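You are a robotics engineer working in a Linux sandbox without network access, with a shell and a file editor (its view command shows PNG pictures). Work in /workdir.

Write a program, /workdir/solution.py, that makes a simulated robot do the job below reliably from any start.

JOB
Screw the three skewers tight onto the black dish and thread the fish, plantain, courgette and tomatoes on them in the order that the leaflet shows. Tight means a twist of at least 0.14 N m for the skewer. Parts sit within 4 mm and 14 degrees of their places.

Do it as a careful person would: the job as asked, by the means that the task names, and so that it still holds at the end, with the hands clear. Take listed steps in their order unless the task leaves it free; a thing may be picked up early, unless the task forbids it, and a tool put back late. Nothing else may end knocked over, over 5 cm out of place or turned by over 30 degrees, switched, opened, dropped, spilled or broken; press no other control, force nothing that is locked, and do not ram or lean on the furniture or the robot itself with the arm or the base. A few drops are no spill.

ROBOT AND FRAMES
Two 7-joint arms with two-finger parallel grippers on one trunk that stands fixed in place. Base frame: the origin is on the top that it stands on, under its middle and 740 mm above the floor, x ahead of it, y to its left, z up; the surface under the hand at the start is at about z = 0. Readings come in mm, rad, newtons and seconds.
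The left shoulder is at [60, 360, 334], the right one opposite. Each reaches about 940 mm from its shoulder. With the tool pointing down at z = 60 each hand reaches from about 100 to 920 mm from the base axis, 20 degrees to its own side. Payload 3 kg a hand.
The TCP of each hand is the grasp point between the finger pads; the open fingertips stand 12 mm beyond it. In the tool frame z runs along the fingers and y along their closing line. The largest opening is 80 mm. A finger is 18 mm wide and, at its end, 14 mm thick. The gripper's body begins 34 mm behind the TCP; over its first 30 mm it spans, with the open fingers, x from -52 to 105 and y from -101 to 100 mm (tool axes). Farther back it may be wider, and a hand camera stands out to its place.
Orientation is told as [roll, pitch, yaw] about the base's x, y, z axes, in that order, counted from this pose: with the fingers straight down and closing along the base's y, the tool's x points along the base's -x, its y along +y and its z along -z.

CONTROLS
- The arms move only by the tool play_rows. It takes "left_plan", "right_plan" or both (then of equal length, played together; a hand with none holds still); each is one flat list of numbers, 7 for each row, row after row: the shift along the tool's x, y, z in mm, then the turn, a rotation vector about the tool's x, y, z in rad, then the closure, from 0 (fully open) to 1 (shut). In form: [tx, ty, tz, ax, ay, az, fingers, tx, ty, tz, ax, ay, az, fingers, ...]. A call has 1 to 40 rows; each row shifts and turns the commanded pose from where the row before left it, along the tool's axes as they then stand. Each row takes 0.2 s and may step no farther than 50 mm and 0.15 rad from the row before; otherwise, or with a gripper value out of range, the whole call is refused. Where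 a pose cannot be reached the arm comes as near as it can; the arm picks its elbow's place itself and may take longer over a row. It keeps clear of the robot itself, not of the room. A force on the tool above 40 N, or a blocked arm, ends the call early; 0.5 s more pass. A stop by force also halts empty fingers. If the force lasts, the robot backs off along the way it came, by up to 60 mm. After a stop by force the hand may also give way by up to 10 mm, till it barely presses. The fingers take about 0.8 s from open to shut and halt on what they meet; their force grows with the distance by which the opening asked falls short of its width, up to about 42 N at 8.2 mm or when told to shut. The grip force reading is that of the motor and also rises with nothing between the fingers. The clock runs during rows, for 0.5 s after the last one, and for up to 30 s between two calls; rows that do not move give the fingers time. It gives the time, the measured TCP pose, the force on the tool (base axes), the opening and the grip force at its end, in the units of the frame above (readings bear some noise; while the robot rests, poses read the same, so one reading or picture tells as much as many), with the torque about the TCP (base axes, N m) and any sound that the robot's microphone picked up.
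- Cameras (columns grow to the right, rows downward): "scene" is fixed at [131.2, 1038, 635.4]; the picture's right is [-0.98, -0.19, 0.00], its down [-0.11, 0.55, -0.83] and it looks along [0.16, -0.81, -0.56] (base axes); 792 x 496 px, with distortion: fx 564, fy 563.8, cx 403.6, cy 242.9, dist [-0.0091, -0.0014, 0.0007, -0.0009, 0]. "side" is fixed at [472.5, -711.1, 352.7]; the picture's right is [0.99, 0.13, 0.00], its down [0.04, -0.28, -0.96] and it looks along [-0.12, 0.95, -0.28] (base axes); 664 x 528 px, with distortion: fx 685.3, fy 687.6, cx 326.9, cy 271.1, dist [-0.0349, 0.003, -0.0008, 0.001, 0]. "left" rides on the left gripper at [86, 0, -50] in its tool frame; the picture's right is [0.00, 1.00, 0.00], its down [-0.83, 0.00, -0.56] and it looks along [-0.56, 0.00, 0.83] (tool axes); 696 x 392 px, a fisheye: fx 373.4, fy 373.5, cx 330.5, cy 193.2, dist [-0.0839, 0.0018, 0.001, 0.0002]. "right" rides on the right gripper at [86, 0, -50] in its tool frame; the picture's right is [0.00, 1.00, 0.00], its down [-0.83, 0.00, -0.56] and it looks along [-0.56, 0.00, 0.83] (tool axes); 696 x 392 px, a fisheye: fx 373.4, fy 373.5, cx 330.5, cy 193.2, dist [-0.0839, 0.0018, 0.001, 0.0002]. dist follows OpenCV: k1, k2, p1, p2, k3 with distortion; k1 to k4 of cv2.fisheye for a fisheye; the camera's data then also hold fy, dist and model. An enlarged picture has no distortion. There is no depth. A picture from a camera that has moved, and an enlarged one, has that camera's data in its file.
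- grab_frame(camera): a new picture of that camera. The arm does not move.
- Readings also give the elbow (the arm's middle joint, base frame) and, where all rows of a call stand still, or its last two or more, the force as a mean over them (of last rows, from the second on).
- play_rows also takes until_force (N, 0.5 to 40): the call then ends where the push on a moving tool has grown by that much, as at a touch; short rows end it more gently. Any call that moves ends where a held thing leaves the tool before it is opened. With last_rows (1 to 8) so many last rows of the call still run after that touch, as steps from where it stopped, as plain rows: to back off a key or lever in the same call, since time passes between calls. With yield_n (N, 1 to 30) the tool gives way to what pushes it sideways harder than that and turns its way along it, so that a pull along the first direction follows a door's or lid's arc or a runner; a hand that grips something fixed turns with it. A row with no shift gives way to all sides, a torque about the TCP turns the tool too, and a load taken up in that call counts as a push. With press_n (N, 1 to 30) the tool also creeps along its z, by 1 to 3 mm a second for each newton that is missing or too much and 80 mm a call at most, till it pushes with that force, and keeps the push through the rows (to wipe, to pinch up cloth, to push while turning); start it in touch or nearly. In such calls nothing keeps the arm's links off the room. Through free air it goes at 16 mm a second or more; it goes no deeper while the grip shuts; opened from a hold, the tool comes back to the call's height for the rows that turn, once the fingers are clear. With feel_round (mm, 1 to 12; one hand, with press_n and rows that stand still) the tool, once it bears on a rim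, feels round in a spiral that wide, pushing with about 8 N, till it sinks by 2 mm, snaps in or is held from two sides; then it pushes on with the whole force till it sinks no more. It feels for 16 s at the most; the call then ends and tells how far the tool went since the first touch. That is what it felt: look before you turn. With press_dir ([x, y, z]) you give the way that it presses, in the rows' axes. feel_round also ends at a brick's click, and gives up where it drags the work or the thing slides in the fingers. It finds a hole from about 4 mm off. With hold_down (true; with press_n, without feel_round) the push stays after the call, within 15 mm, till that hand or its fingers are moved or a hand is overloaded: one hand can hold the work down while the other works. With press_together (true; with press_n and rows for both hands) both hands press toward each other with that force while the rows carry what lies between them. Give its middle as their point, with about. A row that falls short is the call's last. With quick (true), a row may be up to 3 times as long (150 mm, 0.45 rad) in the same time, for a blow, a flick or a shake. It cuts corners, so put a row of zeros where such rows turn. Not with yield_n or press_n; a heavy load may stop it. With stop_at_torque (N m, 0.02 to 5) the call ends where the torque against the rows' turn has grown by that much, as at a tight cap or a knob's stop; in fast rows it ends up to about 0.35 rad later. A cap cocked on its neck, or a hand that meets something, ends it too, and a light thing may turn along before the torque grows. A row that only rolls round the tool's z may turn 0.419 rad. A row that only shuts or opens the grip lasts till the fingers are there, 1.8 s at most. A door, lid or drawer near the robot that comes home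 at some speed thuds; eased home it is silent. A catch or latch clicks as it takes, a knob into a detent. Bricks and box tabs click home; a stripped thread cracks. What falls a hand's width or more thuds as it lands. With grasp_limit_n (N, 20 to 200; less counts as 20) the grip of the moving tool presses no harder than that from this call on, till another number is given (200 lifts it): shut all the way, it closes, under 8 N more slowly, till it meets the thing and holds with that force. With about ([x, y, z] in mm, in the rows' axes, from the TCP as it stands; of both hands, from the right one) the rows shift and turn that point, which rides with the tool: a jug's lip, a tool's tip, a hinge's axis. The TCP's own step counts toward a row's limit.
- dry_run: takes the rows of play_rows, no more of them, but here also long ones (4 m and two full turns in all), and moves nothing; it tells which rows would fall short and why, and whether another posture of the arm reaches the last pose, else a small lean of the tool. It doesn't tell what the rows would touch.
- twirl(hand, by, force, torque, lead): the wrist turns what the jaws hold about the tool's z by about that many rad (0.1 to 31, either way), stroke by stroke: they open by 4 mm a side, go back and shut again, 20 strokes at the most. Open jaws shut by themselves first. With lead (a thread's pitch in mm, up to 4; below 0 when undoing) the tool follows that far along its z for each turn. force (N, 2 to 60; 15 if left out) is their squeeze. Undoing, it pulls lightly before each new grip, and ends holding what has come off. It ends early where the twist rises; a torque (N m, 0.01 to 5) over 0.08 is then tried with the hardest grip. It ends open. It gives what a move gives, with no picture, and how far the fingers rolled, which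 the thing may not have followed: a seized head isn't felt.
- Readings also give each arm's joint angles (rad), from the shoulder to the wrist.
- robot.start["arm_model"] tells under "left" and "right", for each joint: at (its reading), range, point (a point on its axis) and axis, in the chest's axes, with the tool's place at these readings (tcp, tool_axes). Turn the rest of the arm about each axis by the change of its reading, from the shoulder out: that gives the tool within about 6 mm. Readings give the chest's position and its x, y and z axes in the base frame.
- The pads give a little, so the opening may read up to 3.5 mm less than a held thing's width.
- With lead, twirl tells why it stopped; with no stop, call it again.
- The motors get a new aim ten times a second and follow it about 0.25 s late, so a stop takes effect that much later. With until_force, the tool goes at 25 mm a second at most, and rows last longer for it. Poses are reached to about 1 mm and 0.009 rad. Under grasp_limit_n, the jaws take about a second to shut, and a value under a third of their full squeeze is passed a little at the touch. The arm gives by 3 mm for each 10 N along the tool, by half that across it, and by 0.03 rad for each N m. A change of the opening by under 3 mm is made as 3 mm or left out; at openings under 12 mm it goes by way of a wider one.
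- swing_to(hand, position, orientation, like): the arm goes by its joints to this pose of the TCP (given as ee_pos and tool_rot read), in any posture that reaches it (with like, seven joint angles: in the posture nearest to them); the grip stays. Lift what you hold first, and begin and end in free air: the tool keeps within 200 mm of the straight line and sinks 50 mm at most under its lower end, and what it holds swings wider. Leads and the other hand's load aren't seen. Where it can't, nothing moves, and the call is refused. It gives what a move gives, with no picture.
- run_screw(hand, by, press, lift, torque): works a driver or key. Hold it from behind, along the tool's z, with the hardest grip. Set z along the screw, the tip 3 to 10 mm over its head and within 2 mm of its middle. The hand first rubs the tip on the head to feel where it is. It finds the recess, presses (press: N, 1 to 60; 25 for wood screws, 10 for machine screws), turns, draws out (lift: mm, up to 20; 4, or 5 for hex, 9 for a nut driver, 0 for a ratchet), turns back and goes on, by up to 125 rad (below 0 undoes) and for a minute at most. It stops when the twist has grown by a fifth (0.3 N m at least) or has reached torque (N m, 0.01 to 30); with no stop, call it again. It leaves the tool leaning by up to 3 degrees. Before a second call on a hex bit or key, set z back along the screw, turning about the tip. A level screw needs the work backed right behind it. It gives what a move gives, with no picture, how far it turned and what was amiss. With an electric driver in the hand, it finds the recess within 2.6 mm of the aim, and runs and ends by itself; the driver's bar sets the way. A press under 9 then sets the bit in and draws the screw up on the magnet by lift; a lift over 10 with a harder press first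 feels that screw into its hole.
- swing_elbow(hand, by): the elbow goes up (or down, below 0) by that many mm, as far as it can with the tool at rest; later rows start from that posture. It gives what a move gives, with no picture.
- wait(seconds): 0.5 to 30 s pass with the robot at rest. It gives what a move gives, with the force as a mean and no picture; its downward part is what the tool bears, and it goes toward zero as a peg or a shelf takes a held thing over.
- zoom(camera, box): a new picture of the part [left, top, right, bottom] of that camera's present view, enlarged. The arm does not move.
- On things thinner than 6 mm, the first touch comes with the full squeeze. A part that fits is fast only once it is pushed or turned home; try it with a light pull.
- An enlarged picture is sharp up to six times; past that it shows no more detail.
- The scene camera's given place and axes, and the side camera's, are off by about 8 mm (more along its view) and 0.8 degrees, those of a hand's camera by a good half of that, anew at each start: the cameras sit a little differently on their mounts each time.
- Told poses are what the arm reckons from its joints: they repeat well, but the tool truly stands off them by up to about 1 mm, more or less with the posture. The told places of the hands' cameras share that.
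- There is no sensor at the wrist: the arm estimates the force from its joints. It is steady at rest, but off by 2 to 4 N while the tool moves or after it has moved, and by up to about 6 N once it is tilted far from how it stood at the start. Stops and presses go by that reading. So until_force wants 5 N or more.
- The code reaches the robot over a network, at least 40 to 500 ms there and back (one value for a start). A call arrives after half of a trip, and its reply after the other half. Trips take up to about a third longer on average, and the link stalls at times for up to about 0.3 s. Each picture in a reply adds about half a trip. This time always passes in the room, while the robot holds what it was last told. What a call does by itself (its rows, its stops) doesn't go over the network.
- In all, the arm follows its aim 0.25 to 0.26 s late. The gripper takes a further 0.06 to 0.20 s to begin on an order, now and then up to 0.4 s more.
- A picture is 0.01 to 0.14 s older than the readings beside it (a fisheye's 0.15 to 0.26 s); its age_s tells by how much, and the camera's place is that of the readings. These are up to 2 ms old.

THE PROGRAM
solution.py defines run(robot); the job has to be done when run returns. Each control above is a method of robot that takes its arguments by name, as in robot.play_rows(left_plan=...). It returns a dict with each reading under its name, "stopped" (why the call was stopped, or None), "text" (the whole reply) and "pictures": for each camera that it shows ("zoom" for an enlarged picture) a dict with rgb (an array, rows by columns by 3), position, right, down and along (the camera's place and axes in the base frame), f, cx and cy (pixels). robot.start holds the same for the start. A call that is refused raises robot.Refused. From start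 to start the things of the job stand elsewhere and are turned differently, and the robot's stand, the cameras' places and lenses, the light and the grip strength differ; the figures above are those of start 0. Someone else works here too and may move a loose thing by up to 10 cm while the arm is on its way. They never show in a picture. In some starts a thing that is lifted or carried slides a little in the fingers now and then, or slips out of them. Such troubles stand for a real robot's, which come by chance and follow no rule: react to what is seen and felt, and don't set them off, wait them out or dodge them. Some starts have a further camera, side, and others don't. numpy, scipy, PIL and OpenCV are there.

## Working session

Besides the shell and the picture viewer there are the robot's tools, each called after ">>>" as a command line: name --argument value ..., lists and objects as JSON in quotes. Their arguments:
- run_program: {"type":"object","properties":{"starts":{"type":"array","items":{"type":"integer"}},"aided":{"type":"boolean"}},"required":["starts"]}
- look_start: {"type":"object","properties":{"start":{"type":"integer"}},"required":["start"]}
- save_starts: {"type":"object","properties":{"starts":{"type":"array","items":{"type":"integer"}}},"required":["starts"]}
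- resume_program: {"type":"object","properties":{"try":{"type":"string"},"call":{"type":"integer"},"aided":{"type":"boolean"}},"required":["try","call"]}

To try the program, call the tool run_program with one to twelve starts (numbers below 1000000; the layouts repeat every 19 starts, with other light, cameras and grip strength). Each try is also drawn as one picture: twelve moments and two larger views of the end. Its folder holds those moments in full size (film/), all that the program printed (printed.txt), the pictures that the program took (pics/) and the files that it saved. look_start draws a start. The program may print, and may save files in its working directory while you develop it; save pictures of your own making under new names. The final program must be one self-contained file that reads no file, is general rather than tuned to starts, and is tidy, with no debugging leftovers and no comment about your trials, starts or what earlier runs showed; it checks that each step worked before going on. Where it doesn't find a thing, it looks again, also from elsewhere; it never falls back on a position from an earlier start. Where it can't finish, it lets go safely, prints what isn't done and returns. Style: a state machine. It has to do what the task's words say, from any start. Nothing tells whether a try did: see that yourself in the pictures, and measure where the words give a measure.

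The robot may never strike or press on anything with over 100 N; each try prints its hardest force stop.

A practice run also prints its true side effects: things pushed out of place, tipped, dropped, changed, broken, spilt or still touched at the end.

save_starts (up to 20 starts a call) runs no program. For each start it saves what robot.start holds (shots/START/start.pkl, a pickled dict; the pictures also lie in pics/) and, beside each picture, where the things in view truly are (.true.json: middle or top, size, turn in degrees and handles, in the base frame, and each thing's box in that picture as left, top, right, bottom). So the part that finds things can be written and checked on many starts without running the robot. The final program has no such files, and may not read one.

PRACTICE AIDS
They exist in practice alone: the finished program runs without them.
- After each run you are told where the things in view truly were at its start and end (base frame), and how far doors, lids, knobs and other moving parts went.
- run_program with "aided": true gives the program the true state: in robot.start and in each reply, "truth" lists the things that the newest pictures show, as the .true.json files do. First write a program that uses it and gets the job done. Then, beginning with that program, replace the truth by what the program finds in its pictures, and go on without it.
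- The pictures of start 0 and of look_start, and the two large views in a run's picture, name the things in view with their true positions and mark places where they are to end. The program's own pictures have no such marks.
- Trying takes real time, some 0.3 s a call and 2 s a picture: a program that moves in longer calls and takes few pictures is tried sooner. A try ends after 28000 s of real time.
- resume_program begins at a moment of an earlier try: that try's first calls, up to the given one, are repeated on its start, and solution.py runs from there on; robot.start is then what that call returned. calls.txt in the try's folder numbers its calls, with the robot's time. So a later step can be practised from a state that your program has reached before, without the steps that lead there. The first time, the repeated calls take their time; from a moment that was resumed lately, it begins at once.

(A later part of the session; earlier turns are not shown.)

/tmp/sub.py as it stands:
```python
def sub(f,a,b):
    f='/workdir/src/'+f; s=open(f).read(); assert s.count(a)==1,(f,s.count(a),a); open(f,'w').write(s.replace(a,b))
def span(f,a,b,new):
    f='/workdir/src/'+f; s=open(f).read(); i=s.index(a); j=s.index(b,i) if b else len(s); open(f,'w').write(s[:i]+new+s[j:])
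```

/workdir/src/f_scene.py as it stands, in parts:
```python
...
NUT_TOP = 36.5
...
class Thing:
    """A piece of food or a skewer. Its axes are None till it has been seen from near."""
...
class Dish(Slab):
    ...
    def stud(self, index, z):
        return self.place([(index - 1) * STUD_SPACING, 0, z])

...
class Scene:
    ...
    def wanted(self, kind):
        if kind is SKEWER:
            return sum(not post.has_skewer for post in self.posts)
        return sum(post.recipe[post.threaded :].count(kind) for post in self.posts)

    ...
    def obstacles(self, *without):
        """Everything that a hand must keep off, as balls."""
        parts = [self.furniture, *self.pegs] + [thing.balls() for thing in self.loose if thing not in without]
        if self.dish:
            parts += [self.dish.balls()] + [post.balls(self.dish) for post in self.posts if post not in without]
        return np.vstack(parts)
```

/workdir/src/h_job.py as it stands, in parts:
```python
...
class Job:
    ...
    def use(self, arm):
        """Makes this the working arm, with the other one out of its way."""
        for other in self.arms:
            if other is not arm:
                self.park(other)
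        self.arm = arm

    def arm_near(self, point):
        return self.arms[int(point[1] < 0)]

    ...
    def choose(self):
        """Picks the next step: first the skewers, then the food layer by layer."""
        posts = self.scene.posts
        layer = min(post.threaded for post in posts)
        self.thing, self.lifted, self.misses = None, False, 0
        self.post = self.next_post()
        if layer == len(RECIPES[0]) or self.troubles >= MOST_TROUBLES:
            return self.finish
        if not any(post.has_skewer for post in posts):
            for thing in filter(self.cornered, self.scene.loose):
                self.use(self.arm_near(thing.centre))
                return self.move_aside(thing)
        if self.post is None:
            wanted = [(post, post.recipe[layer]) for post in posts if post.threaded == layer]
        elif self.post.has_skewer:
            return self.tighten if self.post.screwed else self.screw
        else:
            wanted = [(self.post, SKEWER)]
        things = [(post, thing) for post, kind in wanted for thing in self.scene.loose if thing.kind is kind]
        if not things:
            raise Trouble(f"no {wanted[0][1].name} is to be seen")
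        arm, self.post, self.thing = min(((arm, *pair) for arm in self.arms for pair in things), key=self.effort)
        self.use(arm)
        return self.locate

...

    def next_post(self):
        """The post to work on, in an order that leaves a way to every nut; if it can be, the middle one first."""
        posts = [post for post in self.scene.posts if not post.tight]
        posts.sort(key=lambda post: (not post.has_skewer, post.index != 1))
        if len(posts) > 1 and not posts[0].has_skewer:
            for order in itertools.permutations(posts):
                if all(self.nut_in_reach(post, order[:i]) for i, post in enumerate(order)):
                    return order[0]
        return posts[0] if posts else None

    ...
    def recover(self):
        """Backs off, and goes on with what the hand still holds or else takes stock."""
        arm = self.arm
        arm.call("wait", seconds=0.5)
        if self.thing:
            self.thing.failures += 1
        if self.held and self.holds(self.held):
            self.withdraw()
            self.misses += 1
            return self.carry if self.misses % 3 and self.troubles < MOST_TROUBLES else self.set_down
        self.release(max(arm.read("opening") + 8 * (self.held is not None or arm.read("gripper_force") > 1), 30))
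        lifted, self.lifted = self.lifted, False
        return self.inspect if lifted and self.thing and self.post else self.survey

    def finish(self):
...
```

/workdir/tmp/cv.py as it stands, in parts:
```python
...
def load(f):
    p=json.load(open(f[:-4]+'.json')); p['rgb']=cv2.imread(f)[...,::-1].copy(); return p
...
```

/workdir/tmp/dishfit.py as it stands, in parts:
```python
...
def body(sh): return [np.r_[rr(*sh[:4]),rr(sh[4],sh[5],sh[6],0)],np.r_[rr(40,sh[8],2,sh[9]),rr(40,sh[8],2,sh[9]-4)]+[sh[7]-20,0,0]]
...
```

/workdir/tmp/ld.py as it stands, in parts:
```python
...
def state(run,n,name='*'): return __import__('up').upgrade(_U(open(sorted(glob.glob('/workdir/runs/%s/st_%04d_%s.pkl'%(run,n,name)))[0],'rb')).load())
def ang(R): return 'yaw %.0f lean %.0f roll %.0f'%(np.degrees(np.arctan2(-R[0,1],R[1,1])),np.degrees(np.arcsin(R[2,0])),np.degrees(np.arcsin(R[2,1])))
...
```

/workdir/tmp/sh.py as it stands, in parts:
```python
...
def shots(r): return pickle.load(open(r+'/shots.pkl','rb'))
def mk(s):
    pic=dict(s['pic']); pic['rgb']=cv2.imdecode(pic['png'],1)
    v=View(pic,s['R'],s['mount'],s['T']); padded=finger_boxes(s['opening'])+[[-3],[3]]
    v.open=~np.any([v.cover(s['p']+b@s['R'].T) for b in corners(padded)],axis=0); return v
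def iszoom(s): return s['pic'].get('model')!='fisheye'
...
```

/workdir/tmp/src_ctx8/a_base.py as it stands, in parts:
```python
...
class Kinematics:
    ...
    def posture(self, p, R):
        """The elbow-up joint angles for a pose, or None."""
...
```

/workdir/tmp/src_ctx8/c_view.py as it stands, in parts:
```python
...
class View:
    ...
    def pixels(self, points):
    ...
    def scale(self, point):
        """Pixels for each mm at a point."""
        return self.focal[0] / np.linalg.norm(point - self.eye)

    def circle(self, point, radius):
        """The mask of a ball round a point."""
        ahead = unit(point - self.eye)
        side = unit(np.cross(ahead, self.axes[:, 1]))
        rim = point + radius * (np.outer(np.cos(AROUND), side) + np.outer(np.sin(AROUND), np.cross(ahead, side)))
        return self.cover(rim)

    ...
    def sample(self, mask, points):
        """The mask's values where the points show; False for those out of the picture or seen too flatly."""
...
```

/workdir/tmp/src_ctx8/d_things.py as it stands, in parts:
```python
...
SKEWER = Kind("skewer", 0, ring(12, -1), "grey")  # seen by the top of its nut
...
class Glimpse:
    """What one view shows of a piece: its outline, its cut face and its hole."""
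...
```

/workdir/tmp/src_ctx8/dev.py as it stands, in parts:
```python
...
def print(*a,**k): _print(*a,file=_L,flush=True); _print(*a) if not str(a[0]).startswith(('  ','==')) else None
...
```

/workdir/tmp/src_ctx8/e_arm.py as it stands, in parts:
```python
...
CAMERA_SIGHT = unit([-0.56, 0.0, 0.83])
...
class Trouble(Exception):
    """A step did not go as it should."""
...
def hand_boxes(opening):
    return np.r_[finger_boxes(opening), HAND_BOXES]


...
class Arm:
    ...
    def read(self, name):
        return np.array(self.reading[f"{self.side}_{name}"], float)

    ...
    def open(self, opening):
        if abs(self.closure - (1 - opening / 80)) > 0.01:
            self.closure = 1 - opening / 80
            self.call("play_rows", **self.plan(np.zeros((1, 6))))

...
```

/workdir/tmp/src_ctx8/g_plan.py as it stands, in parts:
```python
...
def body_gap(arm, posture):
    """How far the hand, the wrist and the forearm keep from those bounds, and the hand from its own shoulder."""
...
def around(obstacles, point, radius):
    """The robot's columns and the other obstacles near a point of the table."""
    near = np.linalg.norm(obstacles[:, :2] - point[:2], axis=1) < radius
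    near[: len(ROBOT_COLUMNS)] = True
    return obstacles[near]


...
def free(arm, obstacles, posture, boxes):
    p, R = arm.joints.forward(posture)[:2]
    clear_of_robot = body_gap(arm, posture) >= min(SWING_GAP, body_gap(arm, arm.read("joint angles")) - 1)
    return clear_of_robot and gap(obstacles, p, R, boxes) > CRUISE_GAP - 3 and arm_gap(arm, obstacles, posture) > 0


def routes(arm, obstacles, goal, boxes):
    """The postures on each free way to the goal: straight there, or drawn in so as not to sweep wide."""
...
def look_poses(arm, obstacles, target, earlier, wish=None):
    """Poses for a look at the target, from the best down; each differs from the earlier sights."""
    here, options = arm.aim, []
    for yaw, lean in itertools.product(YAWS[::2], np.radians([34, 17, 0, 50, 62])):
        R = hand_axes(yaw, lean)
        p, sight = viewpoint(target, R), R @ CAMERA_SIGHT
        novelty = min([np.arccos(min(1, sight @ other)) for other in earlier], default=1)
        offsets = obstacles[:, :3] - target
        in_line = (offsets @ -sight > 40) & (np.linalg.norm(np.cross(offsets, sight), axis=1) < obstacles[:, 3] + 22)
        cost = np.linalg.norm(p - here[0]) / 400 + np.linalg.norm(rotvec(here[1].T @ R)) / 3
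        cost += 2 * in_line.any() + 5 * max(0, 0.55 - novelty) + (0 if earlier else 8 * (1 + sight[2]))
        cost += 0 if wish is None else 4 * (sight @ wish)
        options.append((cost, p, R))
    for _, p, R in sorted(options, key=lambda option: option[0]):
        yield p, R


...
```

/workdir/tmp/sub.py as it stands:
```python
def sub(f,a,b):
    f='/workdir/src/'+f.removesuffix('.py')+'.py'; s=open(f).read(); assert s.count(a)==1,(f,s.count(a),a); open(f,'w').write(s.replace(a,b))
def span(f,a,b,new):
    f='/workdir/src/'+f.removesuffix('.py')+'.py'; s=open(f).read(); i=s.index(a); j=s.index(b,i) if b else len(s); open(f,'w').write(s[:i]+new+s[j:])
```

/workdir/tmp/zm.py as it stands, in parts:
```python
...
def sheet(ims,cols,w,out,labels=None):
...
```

```bash
cd /workdir; grep -c "find_nut" runs/07[01]*/log.txt; grep -n "find_nut.*q 0\.[0-5]" runs/07[01]*/log.txt | cut -c1-200; sed -n '/== #19[0-9] /,/== #28/p' runs/071_start161/log.txt | cut -c1-240 | head -60
```

```text
runs/070_start153/log.txt:8
runs/070_start154/log.txt:12
runs/070_start155/log.txt:14
runs/070_start156/log.txt:11
runs/071_start157/log.txt:8
runs/071_start158/log.txt:12
runs/071_start159/log.txt:8
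runs/071_start160/log.txt:12
runs/071_start161/log.txt:8
runs/071_start162/log.txt:8
runs/071_start163/log.txt:8
runs/071_start164/log.txt:12
runs/070_start153/log.txt:87:   find_nut skewer [339.3 -40.2 227.4] d [0. 0. 0.] tilt 0 yaw -128 q 0.00 || err [-0.7  0.8 -0.6] tilt 0 yaw 140.0
runs/070_start153/log.txt:88:   find_nut skewer [339.3 -40.2 227.4] d [0. 0. 0.] tilt 0 yaw -128 q 0.00 || err [-0.7  0.8 -0.6] tilt 0 yaw 140.0
runs/070_start153/log.txt:90:   find_nut skewer [339.8 -40.   58.8] d [0. 0. 0.] tilt 0 yaw -128 q 0.00 || err [-0.2  1.  -1.2] tilt 0 yaw 140.0
runs/070_start153/log.txt:91:   find_nut skewer [339.8 -40.   58.8] d [0. 0. 0.] tilt 0 yaw -128 q 0.00 || err [-0.2  1.  -1.2] tilt 0 yaw 140.0
runs/071_start157/log.txt:49:   find_nut skewer [354.   -2.1 226.8] d [-0.8  0.6  0. ] tilt 0 yaw 45 q 0.58 || err [-1.   0.9 -0.2] tilt 0 yaw -37.0
runs/071_start157/log.txt:110:   find_nut skewer [354.7 -75.9 281.3] d [0. 0. 0.] tilt 0 yaw 0 q 0.00 || err [ 1.7  1.1 -4.7] tilt 4 yaw -45.0
runs/071_start157/log.txt:111:   find_nut skewer [354.7 -75.9 281.3] d [0. 0. 0.] tilt 0 yaw 0 q 0.00 || err [ 1.7  1.1 -4.7] tilt 4 yaw -45.0
runs/071_start157/log.txt:113:   find_nut skewer [353.6 -73.5  58. ] d [0. 0. 0.] tilt 0 yaw 0 q 0.00 || err [ 1.6  0.5 -4. ] tilt 4 yaw -45.0
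runs/071_start157/log.txt:114:   find_nut skewer [353.6 -73.5  58. ] d [0. 0. 0.] tilt 0 yaw 0 q 0.00 || err [ 1.6  0.5 -4. ] tilt 4 yaw -45.0
runs/071_start159/log.txt:144:   find_nut skewer [ 316.  -279.8  227.2] d [ 0.   0.4 -0. ] tilt 0 yaw 77 q 0.57 || err [0.  0.2 0.2] tilt 0 yaw -13.0
runs/071_start160/log.txt:22:   find_nut skewer [359.7 -94.4 230.7] d [-1.6  0.6  3.5] tilt 0 yaw 51 q 0.49 || err [-3.3 -1.4  3.7] tilt 0 yaw -40.0
runs/071_start160/log.txt:23:   find_nut skewer [361.2 -93.4 227.2] d [-0.1  1.6 -0. ] tilt 0 yaw 51 q 0.50 || err [-1.8 -0.4  0.2] tilt 0 yaw -40.0
runs/071_start160/log.txt:83:   find_nut skewer [355.3 -22.4 227.1] d [0. 0. 0.] tilt 0 yaw -129 q 0.00 || err [ 0.3 -1.4  0.1] tilt 0 yaw 141.0
runs/071_start160/log.txt:84:   find_nut skewer [355.3 -22.4 227.1] d [0. 0. 0.] tilt 0 yaw -129 q 0.00 || err [ 0.3 -1.4  0.1] tilt 0 yaw 141.0
runs/071_start160/log.txt:86:   find_nut skewer [354.5 -21.6  58.8] d [0. 0. 0.] tilt 0 yaw -129 q 0.00 || err [ 0.5 -1.6 -0.2] tilt 0 yaw 142.0
runs/071_start160/log.txt:87:   find_nut skewer [354.5 -21.6  58.8] d [0. 0. 0.] tilt 0 yaw -129 q 0.00 || err [ 0.5 -1.6 -0.2] tilt 0 yaw 142.0
runs/071_start161/log.txt:82:   find_nut skewer [296.4  90.3 242.1] d [0. 0. 0.] tilt 0 yaw -144 q 0.00 || err [15.4 11.3 -5.9] tilt 34 yaw -157.0
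runs/071_start161/log.txt:83:   find_nut skewer [296.4  90.3 242.1] d [0. 0. 0.] tilt 0 yaw -144 q 0.00 || err [15.4 11.3 -5.9] tilt 34 yaw -157.0
runs/071_start161/log.txt:85:   find_nut skewer [296.3  91.9  58.2] d [0. 0. 0.] tilt 0 yaw -144 q 0.00 || err [14.3 10.9 -4.8] tilt 33 yaw -157.0
runs/071_start161/log.txt:86:   find_nut skewer [296.3  91.9  58.2] d [0. 0. 0.] tilt 0 yaw -144 q 0.00 || err [14.3 10.9 -4.8] tilt 33 yaw -157.0
== #196 t=345 cpu=12 choose left 
== #196 t=345 cpu=12 locate left ('skewer', array([316.,  78.,  24.]), 0)
   lying [322.2  68.9  17.5] [ 0.48 -0.88  0.04] q 0.68 || err [ 1.2  0.6 -1.2] tilt 88 yaw -139.0
== #204 t=355 cpu=13 pick left ('skewer', array([322.,  69.,  17.]), 0)
   descent left [363.  -4.  28.] yaw 119 lean -28 roll 0 (array([-69.3,   0. ,  48. ]), array([ 0.87, -0.  , -0.5 ]))
   #209 play_rows {'until_force': 8} [362.7, -4.4, 28.3] F [0.7, -1.1, 2.6] Tz 0.13 op 19.6 0.0  
   #210 play_rows {'grasp_limit_n': 200} [363.1, -7.3, 35.0] F [-4.3, -2.2, 17.1] Tz -0.04 op 3.9 31.4  
== #212 t=373 cpu=14 carry left ('skewer', array([322.,  69.,  17.]), 0)
   descent left [307.  99. 124.] yaw 36 lean 60 roll -0 (array([-68.5,   0. ,  55.6]), array([ 0.87, -0.  , -0.5 ]))
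== #214 t=380 cpu=14 align left ('skewer', array([322.,  69.,  17.]), 0)
   dish [304.18  18.86   4.82] d [0.05 1.59 0.  ] q 0.69
   find_nut skewer [296.4  90.3 242.1] d [0. 0. 0.] tilt 0 yaw -144 q 0.00 || err [15.4 11.3 -5.9] tilt 34 yaw -157.0
   find_nut skewer [296.4  90.3 242.1] d [0. 0. 0.] tilt 0 yaw -144 q 0.00 || err [15.4 11.3 -5.9] tilt 34 yaw -157.0
   dish [304.01  18.39   4.82] d [-0.16 -0.47 -0.  ] q 0.77
   find_nut skewer [296.3  91.9  58.2] d [0. 0. 0.] tilt 0 yaw -144 q 0.00 || err [14.3 10.9 -4.8] tilt 33 yaw -157.0
   find_nut skewer [296.3  91.9  58.2] d [0. 0. 0.] tilt 0 yaw -144 q 0.00 || err [14.3 10.9 -4.8] tilt 33 yaw -157.0
== #222 t=386 cpu=14 seat left ('skewer', array([322.,  69.,  17.]), 0)
   #223 play_rows {'until_force': 6} [307.6, 99.5, 121.4] F [0.8, -4.7, -0.3] Tz -0.27 op 4.2 31.8  
   RECOVERED skewer troubles 1.25
== #226 t=393 cpu=14 screw left 
   descent left [296.  91. 142.] yaw -45 lean 0 roll 0 None
   dish [303.87  18.11   4.82] d [-0.14 -0.28  0.  ] q 0.74
   #232 play_rows {'until_force': 8} [296.3, 90.8, 142.3] F [0.4, -1.3, 1.6] Tz -0.02 op 40.0 0.1  
   #233 play_rows {'grasp_limit_n': 200} [296.3, 90.9, 142.2] F [0.1, -1.5, 1.4] Tz -0.03 op 0.0 24.5  
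screw: the fingers did not get the skewer
== #233 t=403 cpu=14 recover left 
== #237 t=408 cpu=14 survey left 
   POSTURE [-0.79 -0.01  0.32  1.82 -0.13  2.06 -0.19] [-0.48 -0.01  0.    1.82 -0.13  2.06 -0.19]
   dish [303.33  17.81   4.82] d [-1.14  1.75 -0.01] q 0.35
   [('toma', 295, -275), ('toma', 443, 2), ('fish', 440, 268), ('skew', 296, -325), ('fish', 433, 194), ('cour', 224, -264), ('cour', 183, -84), ('toma', 322, -430), ('plan', 432, 449), ('plan', 268, 294), ('cour', 506, -378), ('fish', 256,
== #263 t=440 cpu=16 choose right 
== #263 t=440 cpu=16 screw right 
   descent right [295.  91. 142.] yaw 60 lean 0 roll 0 None
   dish [303.44  17.77   4.82] d [ 0.12 -0.04  0.  ] q 0.83
   #270 play_rows {'until_force': 8} [295.6, 90.6, 142.4] F [-0.3, -0.2, 0.7] Tz 0.18 op 39.8 0.1  
   #271 play_rows {'grasp_limit_n': 200} [295.6, 90.6, 142.3] F [-0.3, -0.2, 0.8] Tz 0.18 op 0.0 24.9  
screw: the fingers did not get the skewer
== #271 t=453 cpu=17 recover right 
== #275 t=458 cpu=17 survey right 
   dish [303.46  17.09   4.82] d [-0.99  1.35  0.  ] q 0.35
   [('toma', 443, 0), ('skew', 274, 65), ('fish', 432, 193), ('toma', 323, -429), ('fish', 441, 267), ('cour', 507, -379), ('cour', 224, -265), ('cour', 183, -84), ('toma', 294, -275), ('fish', 256, 422), ('plan', 267, 292), ('plan', 432, 4
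== #301 t=488 cpu=19 choose left 
== #301 t=488 cpu=19 screw left 
   descent left [296.  90. 142.] yaw -90 lean 0 roll 0 None
   dish [303.66  18.86   4.82] d [ 0.19  1.77 -0.  ] q 0.70
   #308 play_rows {'until_force': 8} [295.9, 91.7, 142.5] F [-1.3, -1.7, 1.4] Tz 0.03 op 39.8 0.0  
   #309 play_rows {'grasp_limit_n': 200} [295.9, 91.7, 142.6] F [-1.6, -1.8, 1.5] Tz 0.03 op 0.0 24.4  
screw: the fingers did not get the skewer
== #309 t=502 cpu=19 recover left 
== #313 t=507 cpu=19 survey left 
   dish [303.46  17.39   4.82] d [-0.74  1.2  -0.  ] q 0.38
   [('fish', 441, 267), ('fish', 433, 193), ('toma', 442, 1), ('skew', 278, 61), ('plan', 203, 230), ('fish', 255, 422), ('cour', 507, -379), ('cour', 183, -84), ('plan', 268, 293), ('toma', 323, -428), ('toma', 295, -277), ('plan', 432, 44
== #339 t=537 cpu=21 choose right 
== #339 t=537 cpu=21 screw right 
   POSTURE [ 0.81  0.01  0.28  2.32 -0.01  0.81  0.05] [1.09 0.01 0.   2.33 0.   0.8  0.04]
   descent right [296.  90. 142.] yaw 60 lean 0 roll 0 None
   dish [303.72  17.92   4.83] d [0.26 0.53 0.01] q 0.82
   #346 play_rows {'until_force': 8} [295.9, 91.0, 142.4] F [1.1, -0.2, 0.6] Tz -0.17 op 39.8 0.0  
   #347 play_rows {'grasp_limit_n': 200} [295.8, 91.0, 142.4] F [1.1, -0.2, 0.6] Tz -0.16 op 0.0 25.0  
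screw: the fingers did not get the skewer
```

```bash
cd /workdir/tmp; export OMP_NUM_THREADS=1; cat > q2.py <<'E'
from ld import *
ims=[];lab=[]
for r in ['070_start153','071_start157','071_start160','071_start161']:
    S=shots('/workdir/runs/'+r)
    for s in S:
        if s['state']=='align' and s['kind']=='skewer' and iszoom(s):
            v=mk(s); c=s['p']+s['R']@s['held'][0]; A=s['R']@s['held'][1]
            g=Glimpse(v,SKEWER,c,18)
            if not g.found:
                im=v.rgb.copy(); im[~v.open]//=2; im[v.masks['grey']&v.open]=im[v.masks['grey']&v.open]//2+np.uint8([127,0,127])
                cv2.polylines(im,[np.int32(v.pixels(SKEWER.body@A.T+c))],True,(255,255,0),2)
                ims.append(im); lab.append('%s #%d %s'%(r[4:],s['n'],ang(s['R'])))
sheet(ims,4,380,'/workdir/tmp/a.png',lab)
E
python q2.py
```

```text
(no output)
```

View /workdir/tmp/a.png

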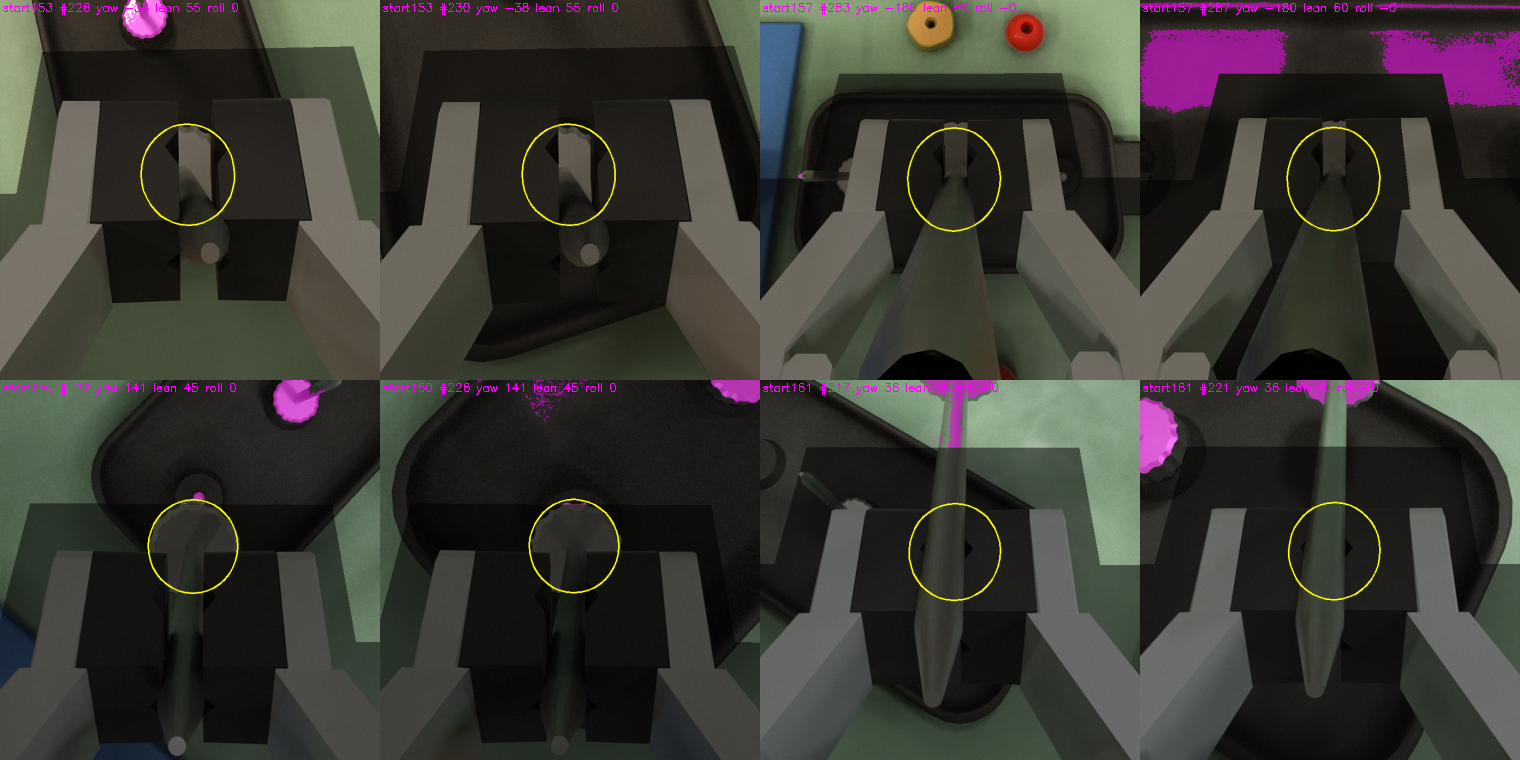

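```bash
cd /workdir; sed -n '/== #1[6-9][0-9] /,/== #23/p' runs/071_start164/log.txt | cut -c1-240 | head -50; grep -n -B6 "no place to look" runs/071_start164/log.txt | cut -c1-200
```

```text
== #169 t=316 cpu=10 survey right ('skewer', array([ 370., -342.,   30.]), 0)
   POSTURE [-0.78 -0.01  0.3   1.82 -0.13  2.06 -0.2 ] [-0.48 -0.01  0.    1.82 -0.13  2.06 -0.19]
   dish [283.8   11.1    4.94] d [-1.33  2.41  0.  ] q 0.37
   [('plan', 498, -68), ('fish', 327, 291), ('plan', 469, 108), ('toma', 484, 13), ('skew', 370, -344), ('fish', 335, 391), ('fish', 269, 435), ('cour', 490, -280), ('toma', 505, -357), ('skew', 296, -342), ('plan', 416, 413), ('cour', 346,
== #195 t=348 cpu=12 choose left 
== #196 t=353 cpu=12 locate right ('skewer', array([ 296., -342.,   30.]), 0)
   lying [ 437. -262.  270.] [-0.89 -0.12 -0.45] q 0.57 || err [ 19.1  74.6 160.9] tilt 0 yaw -90.0
== #204 t=362 cpu=13 pick right ('skewer', array([ 437., -262.,  270.]), 0)
   descent left [ 403. -267.  256.] yaw 8 lean -41 roll 0 (array([-34.8,   0. ,  12.3]), array([ 0.97, -0.  , -0.26]))
   #212 play_rows {'until_force': 8} [403.0, -266.5, 256.6] F [0.6, -1.6, 0.0] Tz 0.1 op 20.5 0.0  
   #213 play_rows {'grasp_limit_n': 200} [402.9, -266.4, 256.6] F [0.5, -1.3, 0.1] Tz 0.07 op 0.0 15.0  
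== #213 t=400 cpu=28 miss left ('skewer', array([ 437., -262.,  270.]), 0)
pick: the fingers did not get the skewer
== #215 t=402 cpu=28 locate left ('skewer', array([ 437., -262.,  270.]), 0)
   lying [315.6  38.6  23.9] [-0.04 -0.78  0.63] q 0.10 || err [ 28.6 -14.4 -33.2] tilt 0 yaw -57.0
   fit_skewer skewer [329.6  31.8  42.5] d [ 12.7 -13.5  18.5] tilt 0 yaw 0 q 0.21 || err [44.6 20.8  5.5] tilt 0 yaw -57.0
   resting_pose skewer [329.7  31.8  42.5] d [0.1 0.  0. ] tilt 0 yaw 0 q 0.21 || err [44.7 20.8  5.5] tilt 0 yaw -57.0
   lying [315.3  40.8  26.8] [-0.02 -0.22  0.97] q 0.34 || err [ 29.   17.8 -11.6] tilt 0 yaw -57.0
   fit_skewer skewer [327.7  42.9  26.4] d [10.8 -2.4  2.4] tilt 0 yaw 0 q 0.19 || err [ 42.7  31.9 -10.6] tilt 0 yaw -57.0
   resting_pose skewer [326.5  44.4  24.5] d [-1.2  1.4  0. ] tilt 0 yaw 0 q 0.19 || err [ 41.5  33.4 -12.5] tilt 0 yaw -57.0
   lying [314.4  41.1  26.8] [-0.3  -0.31  0.9 ] q 0.25 || err [ 13.1  13.1 -15.6] tilt 0 yaw -57.0
   fit_skewer skewer [326.6  44.5  25.1] d [ 9.7 -0.8  1.1] tilt 0 yaw 0 q 0.21 || err [ 41.6  33.5 -11.9] tilt 0 yaw -57.0
   resting_pose skewer [326.4  45.6  24.5] d [-0.3  1.1  0. ] tilt 0 yaw 0 q 0.20 || err [ 41.4  34.6 -12.5] tilt 0 yaw -57.0
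locate: the skewer is not where it was
== #237 t=432 cpu=30 recover left ('skewer', array([317.,  45.,  24.]), 0)
142-   #345 play_rows {'grasp_limit_n': 32} [267.1, 82.3, 38.1] F [-0.1, 3.0, 1.8] Tz -0.13 op 25.3 21.2  
143-   knurl skewer [267.4  81.8  36.5] d [0.4 0.4 0. ] tilt 0 yaw 0 q 0.73 || err [ 0.4 -1.2 -0.5] tilt 0 yaw 173.0
144-   knurl 0.88 [173.0]
145-   TRUTH tighten [([267.0, 83.0, 91.0], 173.0, 0)]
146-== #354 t=677 cpu=39 choose right 
147-== #354 t=677 cpu=39 locate right ('skewer', array([ 442., -260.,  284.]), 2)
148:locate: there is no place to look from
```

```bash
cd /workdir/tmp; export OMP_NUM_THREADS=1; cat > q2.py <<'E'
from ld import *
S=shots('/workdir/runs/071_start164'); ims=[];lab=[]
for s in S:
    if 196<=s['n']<=204:
        v=mk(s); im=v.rgb.copy(); c=s['thing'][0]
        cv2.circle(im,tuple(int(a) for a in v.pixels(c)[0]),5,(255,0,255),1)
        ims.append(im); lab.append('#%d %s'%(s['n'],c.round())); print(s['n'],v.eye,c,[(t['centre'],t['tilt']) for t in s['truth'] if t['name']=='skewer' or 'skewer' in t['name'] and 'dish' not in t['name']])
sheet(ims,2,700,'/workdir/tmp/a.png',lab)
E
python q2.py; sed -n '/== #2[3-9][0-9] /,/== #354/p' ../runs/071_start164/log.txt | grep -v "^   #\|knurl\|dish\|POSTURE" | cut -c1-200 | head -30
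```

```text
199 [ 443.62 -261.23  283.4 ] [ 296.25 -342.26   30.  ] [([295.0, -342.0, 85.0], 0), ([370.0, -343.0, 85.0], 0), ([285.0, 11.0, 91.0], 0)]
200 [ 443.62 -261.23  283.4 ] [ 296.25 -342.26   30.  ] [([295.0, -342.0, 85.0], 0), ([370.0, -343.0, 85.0], 0), ([285.0, 11.0, 91.0], 0)]
203 [ 443.62 -261.23  283.4 ] [ 296.25 -342.26   30.  ] [([295.0, -342.0, 85.0], 0), ([370.0, -343.0, 85.0], 0), ([285.0, 11.0, 91.0], 0)]
204 [ 443.62 -261.23  283.4 ] [ 296.25 -342.26   30.  ] [([295.0, -342.0, 85.0], 0), ([370.0, -343.0, 85.0], 0), ([285.0, 11.0, 91.0], 0)]
== #237 t=432 cpu=30 recover left ('skewer', array([317.,  45.,  24.]), 0)
== #238 t=433 cpu=30 survey left ('skewer', array([317.,  45.,  24.]), 0)
   [('plan', 469, 109), ('cour', 489, -281), ('toma', 338, -252), ('toma', 483, 12), ('plan', 497, -71), ('cour', 346, -427), ('skew', 369, -341), ('skew', 296, -341), ('fish', 336, 388), ('fish', 326
== #264 t=464 cpu=32 choose right 
== #264 t=464 cpu=32 locate right ('skewer', array([ 296., -341.,   30.]), 0)
   lying [ 433.9 -260.7  272.4] [-0.9  -0.15 -0.41] q 0.45 || err [ 15.4  74.3 165. ] tilt 0 yaw -90.0
   fit_skewer skewer [ 442.3 -259.7  284.2] d [0.3 0.2 0.7] tilt 0 yaw 0 q 1.00 || err [ 72.3  83.3 253.2] tilt 0 yaw -90.0
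   resting_pose skewer [ 442.4 -259.7  284.2] d [0.1 0.1 0. ] tilt 0 yaw 0 q 1.00 || err [ 72.4  83.3 253.2] tilt 0 yaw -90.0
== #272 t=475 cpu=34 pick right ('skewer', array([ 442., -260.,  284.]), 0)
   no descent
== #276 t=486 cpu=36 make_room left ('skewer', array([ 442., -260.,  284.]), 0)
make_room: there is no way to the skewer
== #276 t=486 cpu=36 choose left ('skewer', array([ 442., -260.,  284.]), 0)
== #276 t=486 cpu=36 locate right ('skewer', array([ 369., -341.,   30.]), 0)
   lying [ 371.4 -344.1   34.9] [-0.01  0.01  1.  ] q 0.74 || err [ 1.  -0.8  3.9] tilt 0 yaw -90.0
   fit_skewer skewer [ 370.7 -343.5   31.3] d [-1.4  1.9 -1. ] tilt 0 yaw 0 q 0.81 || err [ 0.7 -0.5  0.3] tilt 0 yaw -90.0
   resting_pose skewer [ 370.5 -343.4   30.5] d [-0.2  0.1  0. ] tilt 0 yaw 0 q 0.79 || err [ 0.5 -0.4 -0.5] tilt 0 yaw -90.0
== #285 t=499 cpu=37 pick right ('skewer', array([ 370., -343.,   30.]), 0)
   descent right [ 370. -343.  133.] yaw -75 lean 15 roll 0 (array([-26.5,   0. ,  99. ]), array([ 0.26,  0.  , -0.97]))
   pick skewer [ 370.  -341.7   30.5] d [-0.5  1.7  0. ] tilt 0 yaw 0 q 0.78 || err [-0.   1.3 -0.5] tilt 0 yaw -90.0
== #296 t=519 cpu=37 carry right ('skewer', array([ 370., -343.,   30.]), 0)
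   descent right [266.  83. 138.] yaw 178 lean 15 roll 0 (array([-25.7,   0. ,  98.3]), array([ 0.26,  0.  , -0.97]))
== #300 t=528 cpu=38 align right ('skewer', array([ 370., -343.,   30.]), 0)
   find_nut skewer [267.6  81.6 230.4] d [ 1.6 -1.2  2.2] tilt 0 yaw -107 q 0.90 || err [ 1.6 -0.4  2.4] tilt 0 yaw 164.0
   find_nut skewer [266.8  81.7 228.2] d [ 0.8 -1.1 -0. ] tilt 0 yaw -107 q 0.88 || err [ 0.8 -0.3  0.2] tilt 0 yaw 164.0
   find_nut skewer [267.2  83.1  58. ] d [-0.4 -0.1 -0.3] tilt 0 yaw -107 q 0.88 || err [ 0.2 -0.9 -0. ] tilt 0 yaw 164.0
   find_nut skewer [267.3  83.1  58.3] d [-0.3 -0.1 -0. ] tilt 0 yaw -107 q 0.88 || err [ 0.3 -0.9  0.3] tilt 0 yaw 164.0
== #308 t=534 cpu=38 seat right ('skewer', array([ 370., -343.,   30.]), 0)
   RECOVERED skewer troubles 3.25
== #312 t=541 cpu=38 screw right 
```

View /workdir/tmp/a.png

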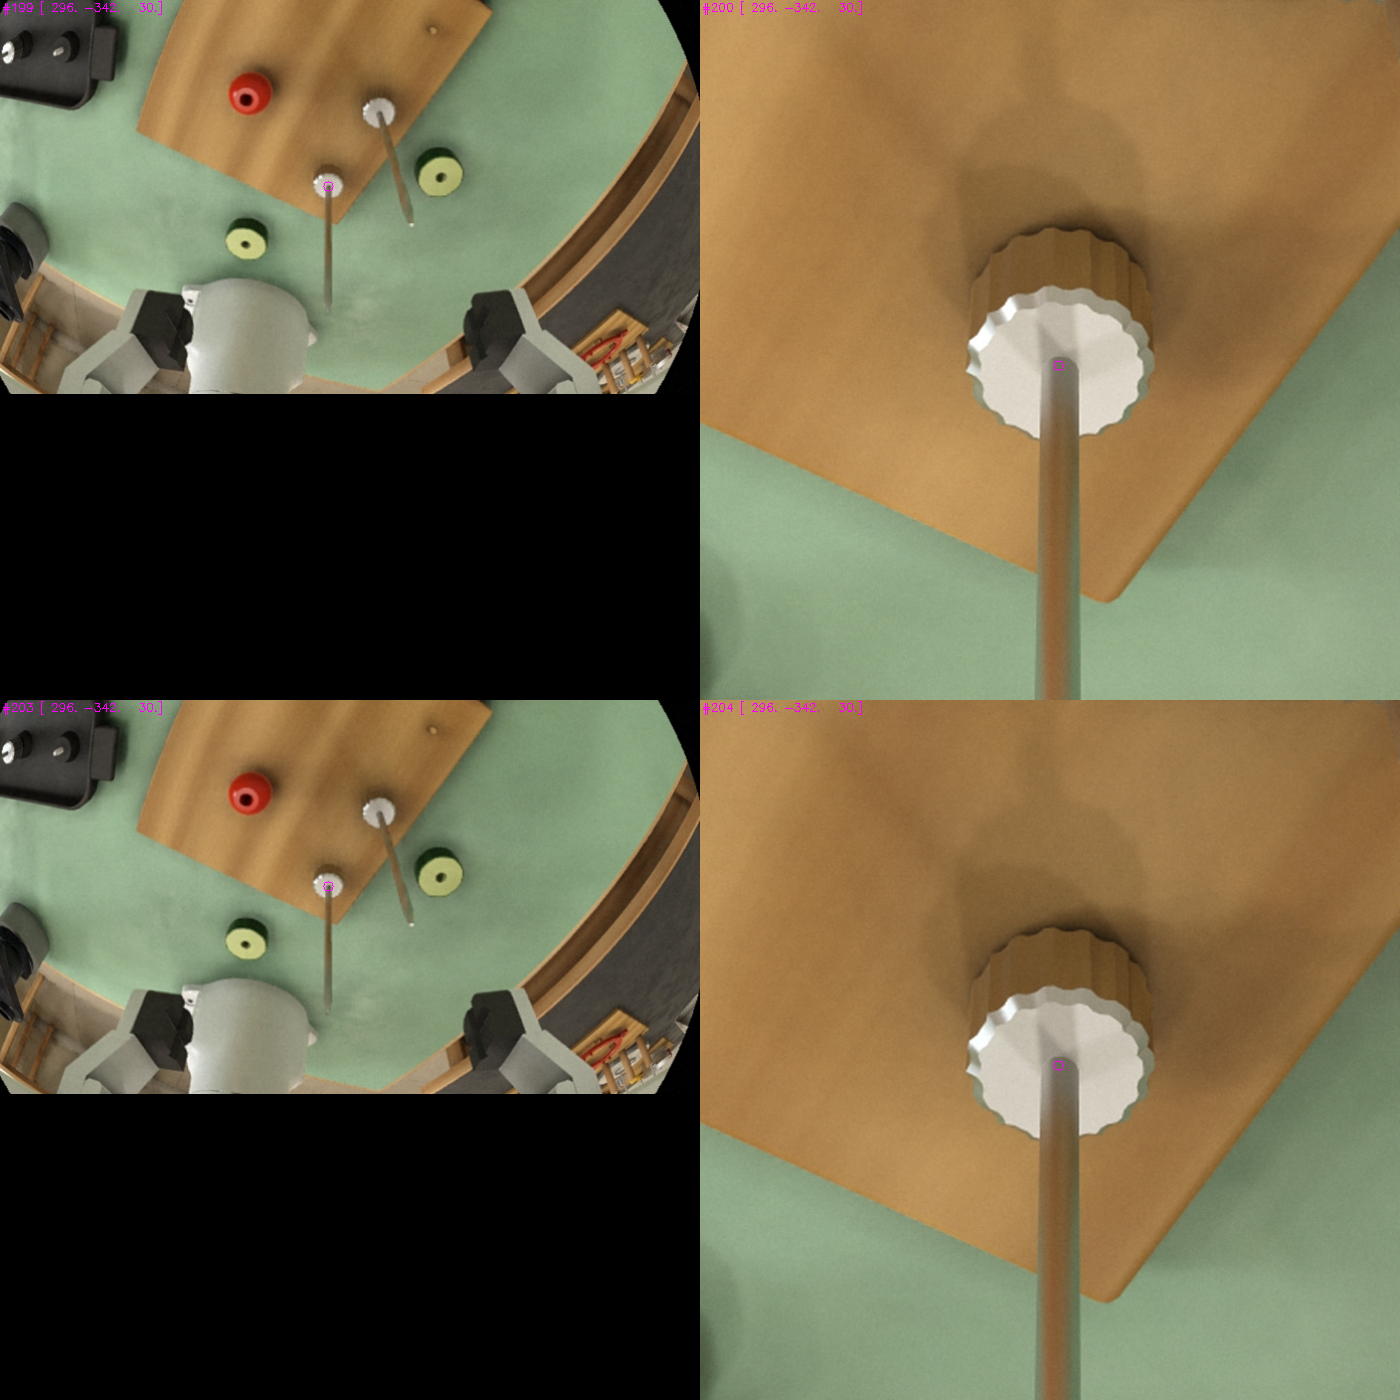

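```bash
cd /workdir/tmp; export OMP_NUM_THREADS=1; cat > q2.py <<'E'
from ld import *
j=state('071_start164',204,'pick'); j0=state('071_start164',196,'locate')
arm=j.arm; sc=j0.scene; target=j0.thing.centre; print(arm.side,arm.aim[0],ang(arm.aim[1]),arm.read('joint angles'),body_gap(arm,arm.read('joint angles')))
earlier=[arm.aim[1]@CAMERA_SIGHT]; O=sc.obstacles(); n=0
for p,R in look_poses(arm,around(O,target,250),target,earlier):
    q=arm.joints.posture(p,R); nov=np.arccos(min(1,R@CAMERA_SIGHT@earlier[0]))
    ok=q is not None and free(arm,O,q,hand_boxes(80)); rt=ok and len(list(routes(arm,O,q,hand_boxes(80))))
    print(p.round(),ang(R),'nov %.2f'%nov,'none' if q is None else 'gap %.0f'%body_gap(arm,q),ok,rt); n+=1
    if n>30: break
E
python q2.py
```

```text
right [ 370.77 -299.23  235.  ] yaw -150 lean 0 roll 0 [ 0.21 -0.59 -0.02  2.91 -0.02  0.82 -3.46] 190.79709745663126
[ 371. -385.  235.] yaw 150 lean 0 roll 0 nov 0.57 none False False
[ 296. -256.  235.] yaw -90 lean 0 roll 0 nov 0.57 none False False
[ 339. -417.  235.] yaw 120 lean 0 roll 0 nov 0.81 none False False
[ 253. -268.  235.] yaw -60 lean 0 roll 0 nov 0.81 none False False
[ 296. -428.  235.] yaw 90 lean 0 roll 0 nov 1.01 none False False
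[ 222. -299.  235.] yaw -30 lean 0 roll 0 nov 1.01 none False False
[ 253. -417.  235.] yaw 60 lean 0 roll 0 nov 1.14 none False False
[ 222. -385.  235.] yaw 30 lean 0 roll 0 nov 1.19 none False False
[ 339. -268.  235.] yaw -120 lean 0 roll 0 nov 0.29 none False False
[ 259. -364.  235.] yaw -150 lean 34 roll 0 nov 0.59 none False False
[ 253. -342.  235.] yaw 180 lean 34 roll 0 nov 0.59 none False False
[ 275. -380.  235.] yaw -120 lean 34 roll 0 nov 0.59 none False False
[ 259. -321.  235.] yaw 150 lean 34 roll 0 nov 0.59 none False False
[ 296. -386.  235.] yaw -90 lean 34 roll 0 nov 0.59 none False False
[ 371. -299.  235.] yaw -150 lean 0 roll 0 nov 0.00 gap 189 True 5
[ 305. -357.  235.] yaw 120 lean 17 roll 0 nov 0.66 none False False
[ 288. -327.  235.] yaw -60 lean 17 roll 0 nov 0.66 none False False
[ 206. -394.  235.] yaw -150 lean 50 roll 0 nov 0.87 none False False
[ 311. -351.  235.] yaw 150 lean 17 roll 0 nov 0.51 none False False
[ 296. -325.  235.] yaw -90 lean 17 roll 0 nov 0.51 none False False
[ 275. -305.  235.] yaw 120 lean 34 roll 0 nov 0.59 none False False
[ 318. -380.  235.] yaw -60 lean 34 roll 0 nov 0.59 gap 116 True 5
[ 192. -342.  235.] yaw 180 lean 50 roll 0 nov 0.85 none False False
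[ 244. -432.  235.] yaw -120 lean 50 roll 0 nov 0.85 none False False
[ 206. -290.  235.] yaw 150 lean 50 roll 0 nov 0.77 none False False
[ 296. -446.  235.] yaw -90 lean 50 roll 0 nov 0.77 gap 98 True 5
[ 296. -299.  235.] yaw 90 lean 34 roll 0 nov 0.59 none False False
[ 334. -364.  235.] yaw -30 lean 34 roll 0 nov 0.59 gap 150 True 5
[ 244. -252.  235.] yaw 120 lean 50 roll 0 nov 0.65 none False False
[ 348. -432.  235.] yaw -60 lean 50 roll 0 nov 0.65 gap 168 True 5
[ 296. -360.  235.] yaw 90 lean 17 roll 0 nov 0.78 none False False
```

```bash
cd /workdir/tmp; export OMP_NUM_THREADS=1; cat > ed.py <<'E'
from sub import *
sub('g_plan','''        options.append((cost, p, R))
''','''        options += [(cost, p, R)] * int(novelty > 0.2)
''')
sub('h_job','''        if not things:
            raise Trouble(f"no {wanted[0][1].name} is to be seen")
''','''        if not things:
            print(f"choose: no loose {wanted[0][1].name} is to be seen")
            self.troubles += 1
            return self.doubt(*wanted[0])
''')
sub('h_job','''    def next_post(self):''','''    def doubt(self, post, kind):
        """Has a post inspected for a thing that may or may not be on it."""
        self.post, self.thing = post, Thing(kind, self.scene.dish.stud(post.index, NUT_TOP))
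        self.scene.loose.append(self.thing)
        self.use(self.arm_near(self.thing.centre))
        return self.inspect

    def next_post(self):''')
sub('h_job','''        lifted, self.lifted = self.lifted, False
        return self.inspect if lifted and self.thing and self.post else self.survey
''','''        post, lifted, self.lifted = self.post, self.lifted, False
        if post and post.has_skewer and not post.tight:
            post.has_skewer = post.screwed = False
            return self.doubt(post, SKEWER)
        return self.inspect if lifted and self.thing and post else self.survey
''')
E
python ed.py; cat > q2.py <<'E'
from ld import *
S=pickle.load(open('/workdir/tmp/keep/s160.pkl','rb')); print([(s['n'],s['state'],iszoom(s)) for s in S])
ims=[];lab=[]
T=[t for s in S for t in s['truth'] if 'plantain' in t['name'] and t['tilt']>30][:1]; print(T); c=np.array(T[0]['centre'],float)
for s in S:
    v=mk(s)
    if iszoom(s) or not v.sample(v.open,c)[0]: continue
    u=v.pixels(c)[0].round().astype(int); h=int(45*v.scale(c)); sl=np.s_[max(0,u[1]-h):u[1]+h,max(0,u[0]-h):u[0]+h]
    lit=v.masks['plantain']; peel=lit&(v.red>0.05)&(v.blue<0.19)
    for m in (None,v.masks['orange'],peel,v.masks['plantain']):
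        im=v.rgb.copy()
        if m is not None: im[m]=im[m]//2+np.uint8([127,0,127])
        ims.append(cv2.resize(im[sl],(200,200),interpolation=cv2.INTER_CUBIC)); lab.append('#%d'%s['n'])
    print(s['n'],v.red[u[1],u[0]],v.blue[u[1],u[0]])
sheet(ims[:48],8,190,'/workdir/tmp/a.png',lab)
E
python q2.py
```

```text
[(1191, 'survey', False), (1194, 'survey', False), (1197, 'survey', False), (1200, 'survey', False), (1204, 'survey', False), (1207, 'survey', False), (1210, 'survey', False), (1213, 'survey', False), (1217, 'survey', False), (1220, 'survey', False), (1223, 'survey', False), (1226, 'survey', False), (1230, 'survey', False), (1233, 'survey', False), (1236, 'survey', False), (1239, 'survey', False), (1243, 'survey', False), (1246, 'survey', False), (1249, 'survey', False), (1252, 'survey', False)]
[{'name': 'plantain slice', 'centre': [324.0, -25.0, 25.0], 'size': [41.0, 41.0, 21.0], 'yaw': 90.0, 'tilt': 90, 'foot_top_z': [-2.0, 52.0]}]
1191 0.11969548 0.17323327
1194 0.11679751 0.16704771
1197 0.12158485 0.15552226
1200 0.11573507 0.16596687
1204 0.11641544 0.16780894
1213 0.12045245 0.16662492
1217 0.1191098 0.16184913
1220 0.12845252 0.15991727
1223 0.11158355 0.15566596
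1226 0.11868227 0.16979665
1230 0.1343604 0.16732526
1239 0.10914122 0.16921076
1243 0.120247066 0.16905786
1246 0.11732011 0.16916414
1249 0.122669384 0.15334868
1252 0.120196745 0.16067421
```

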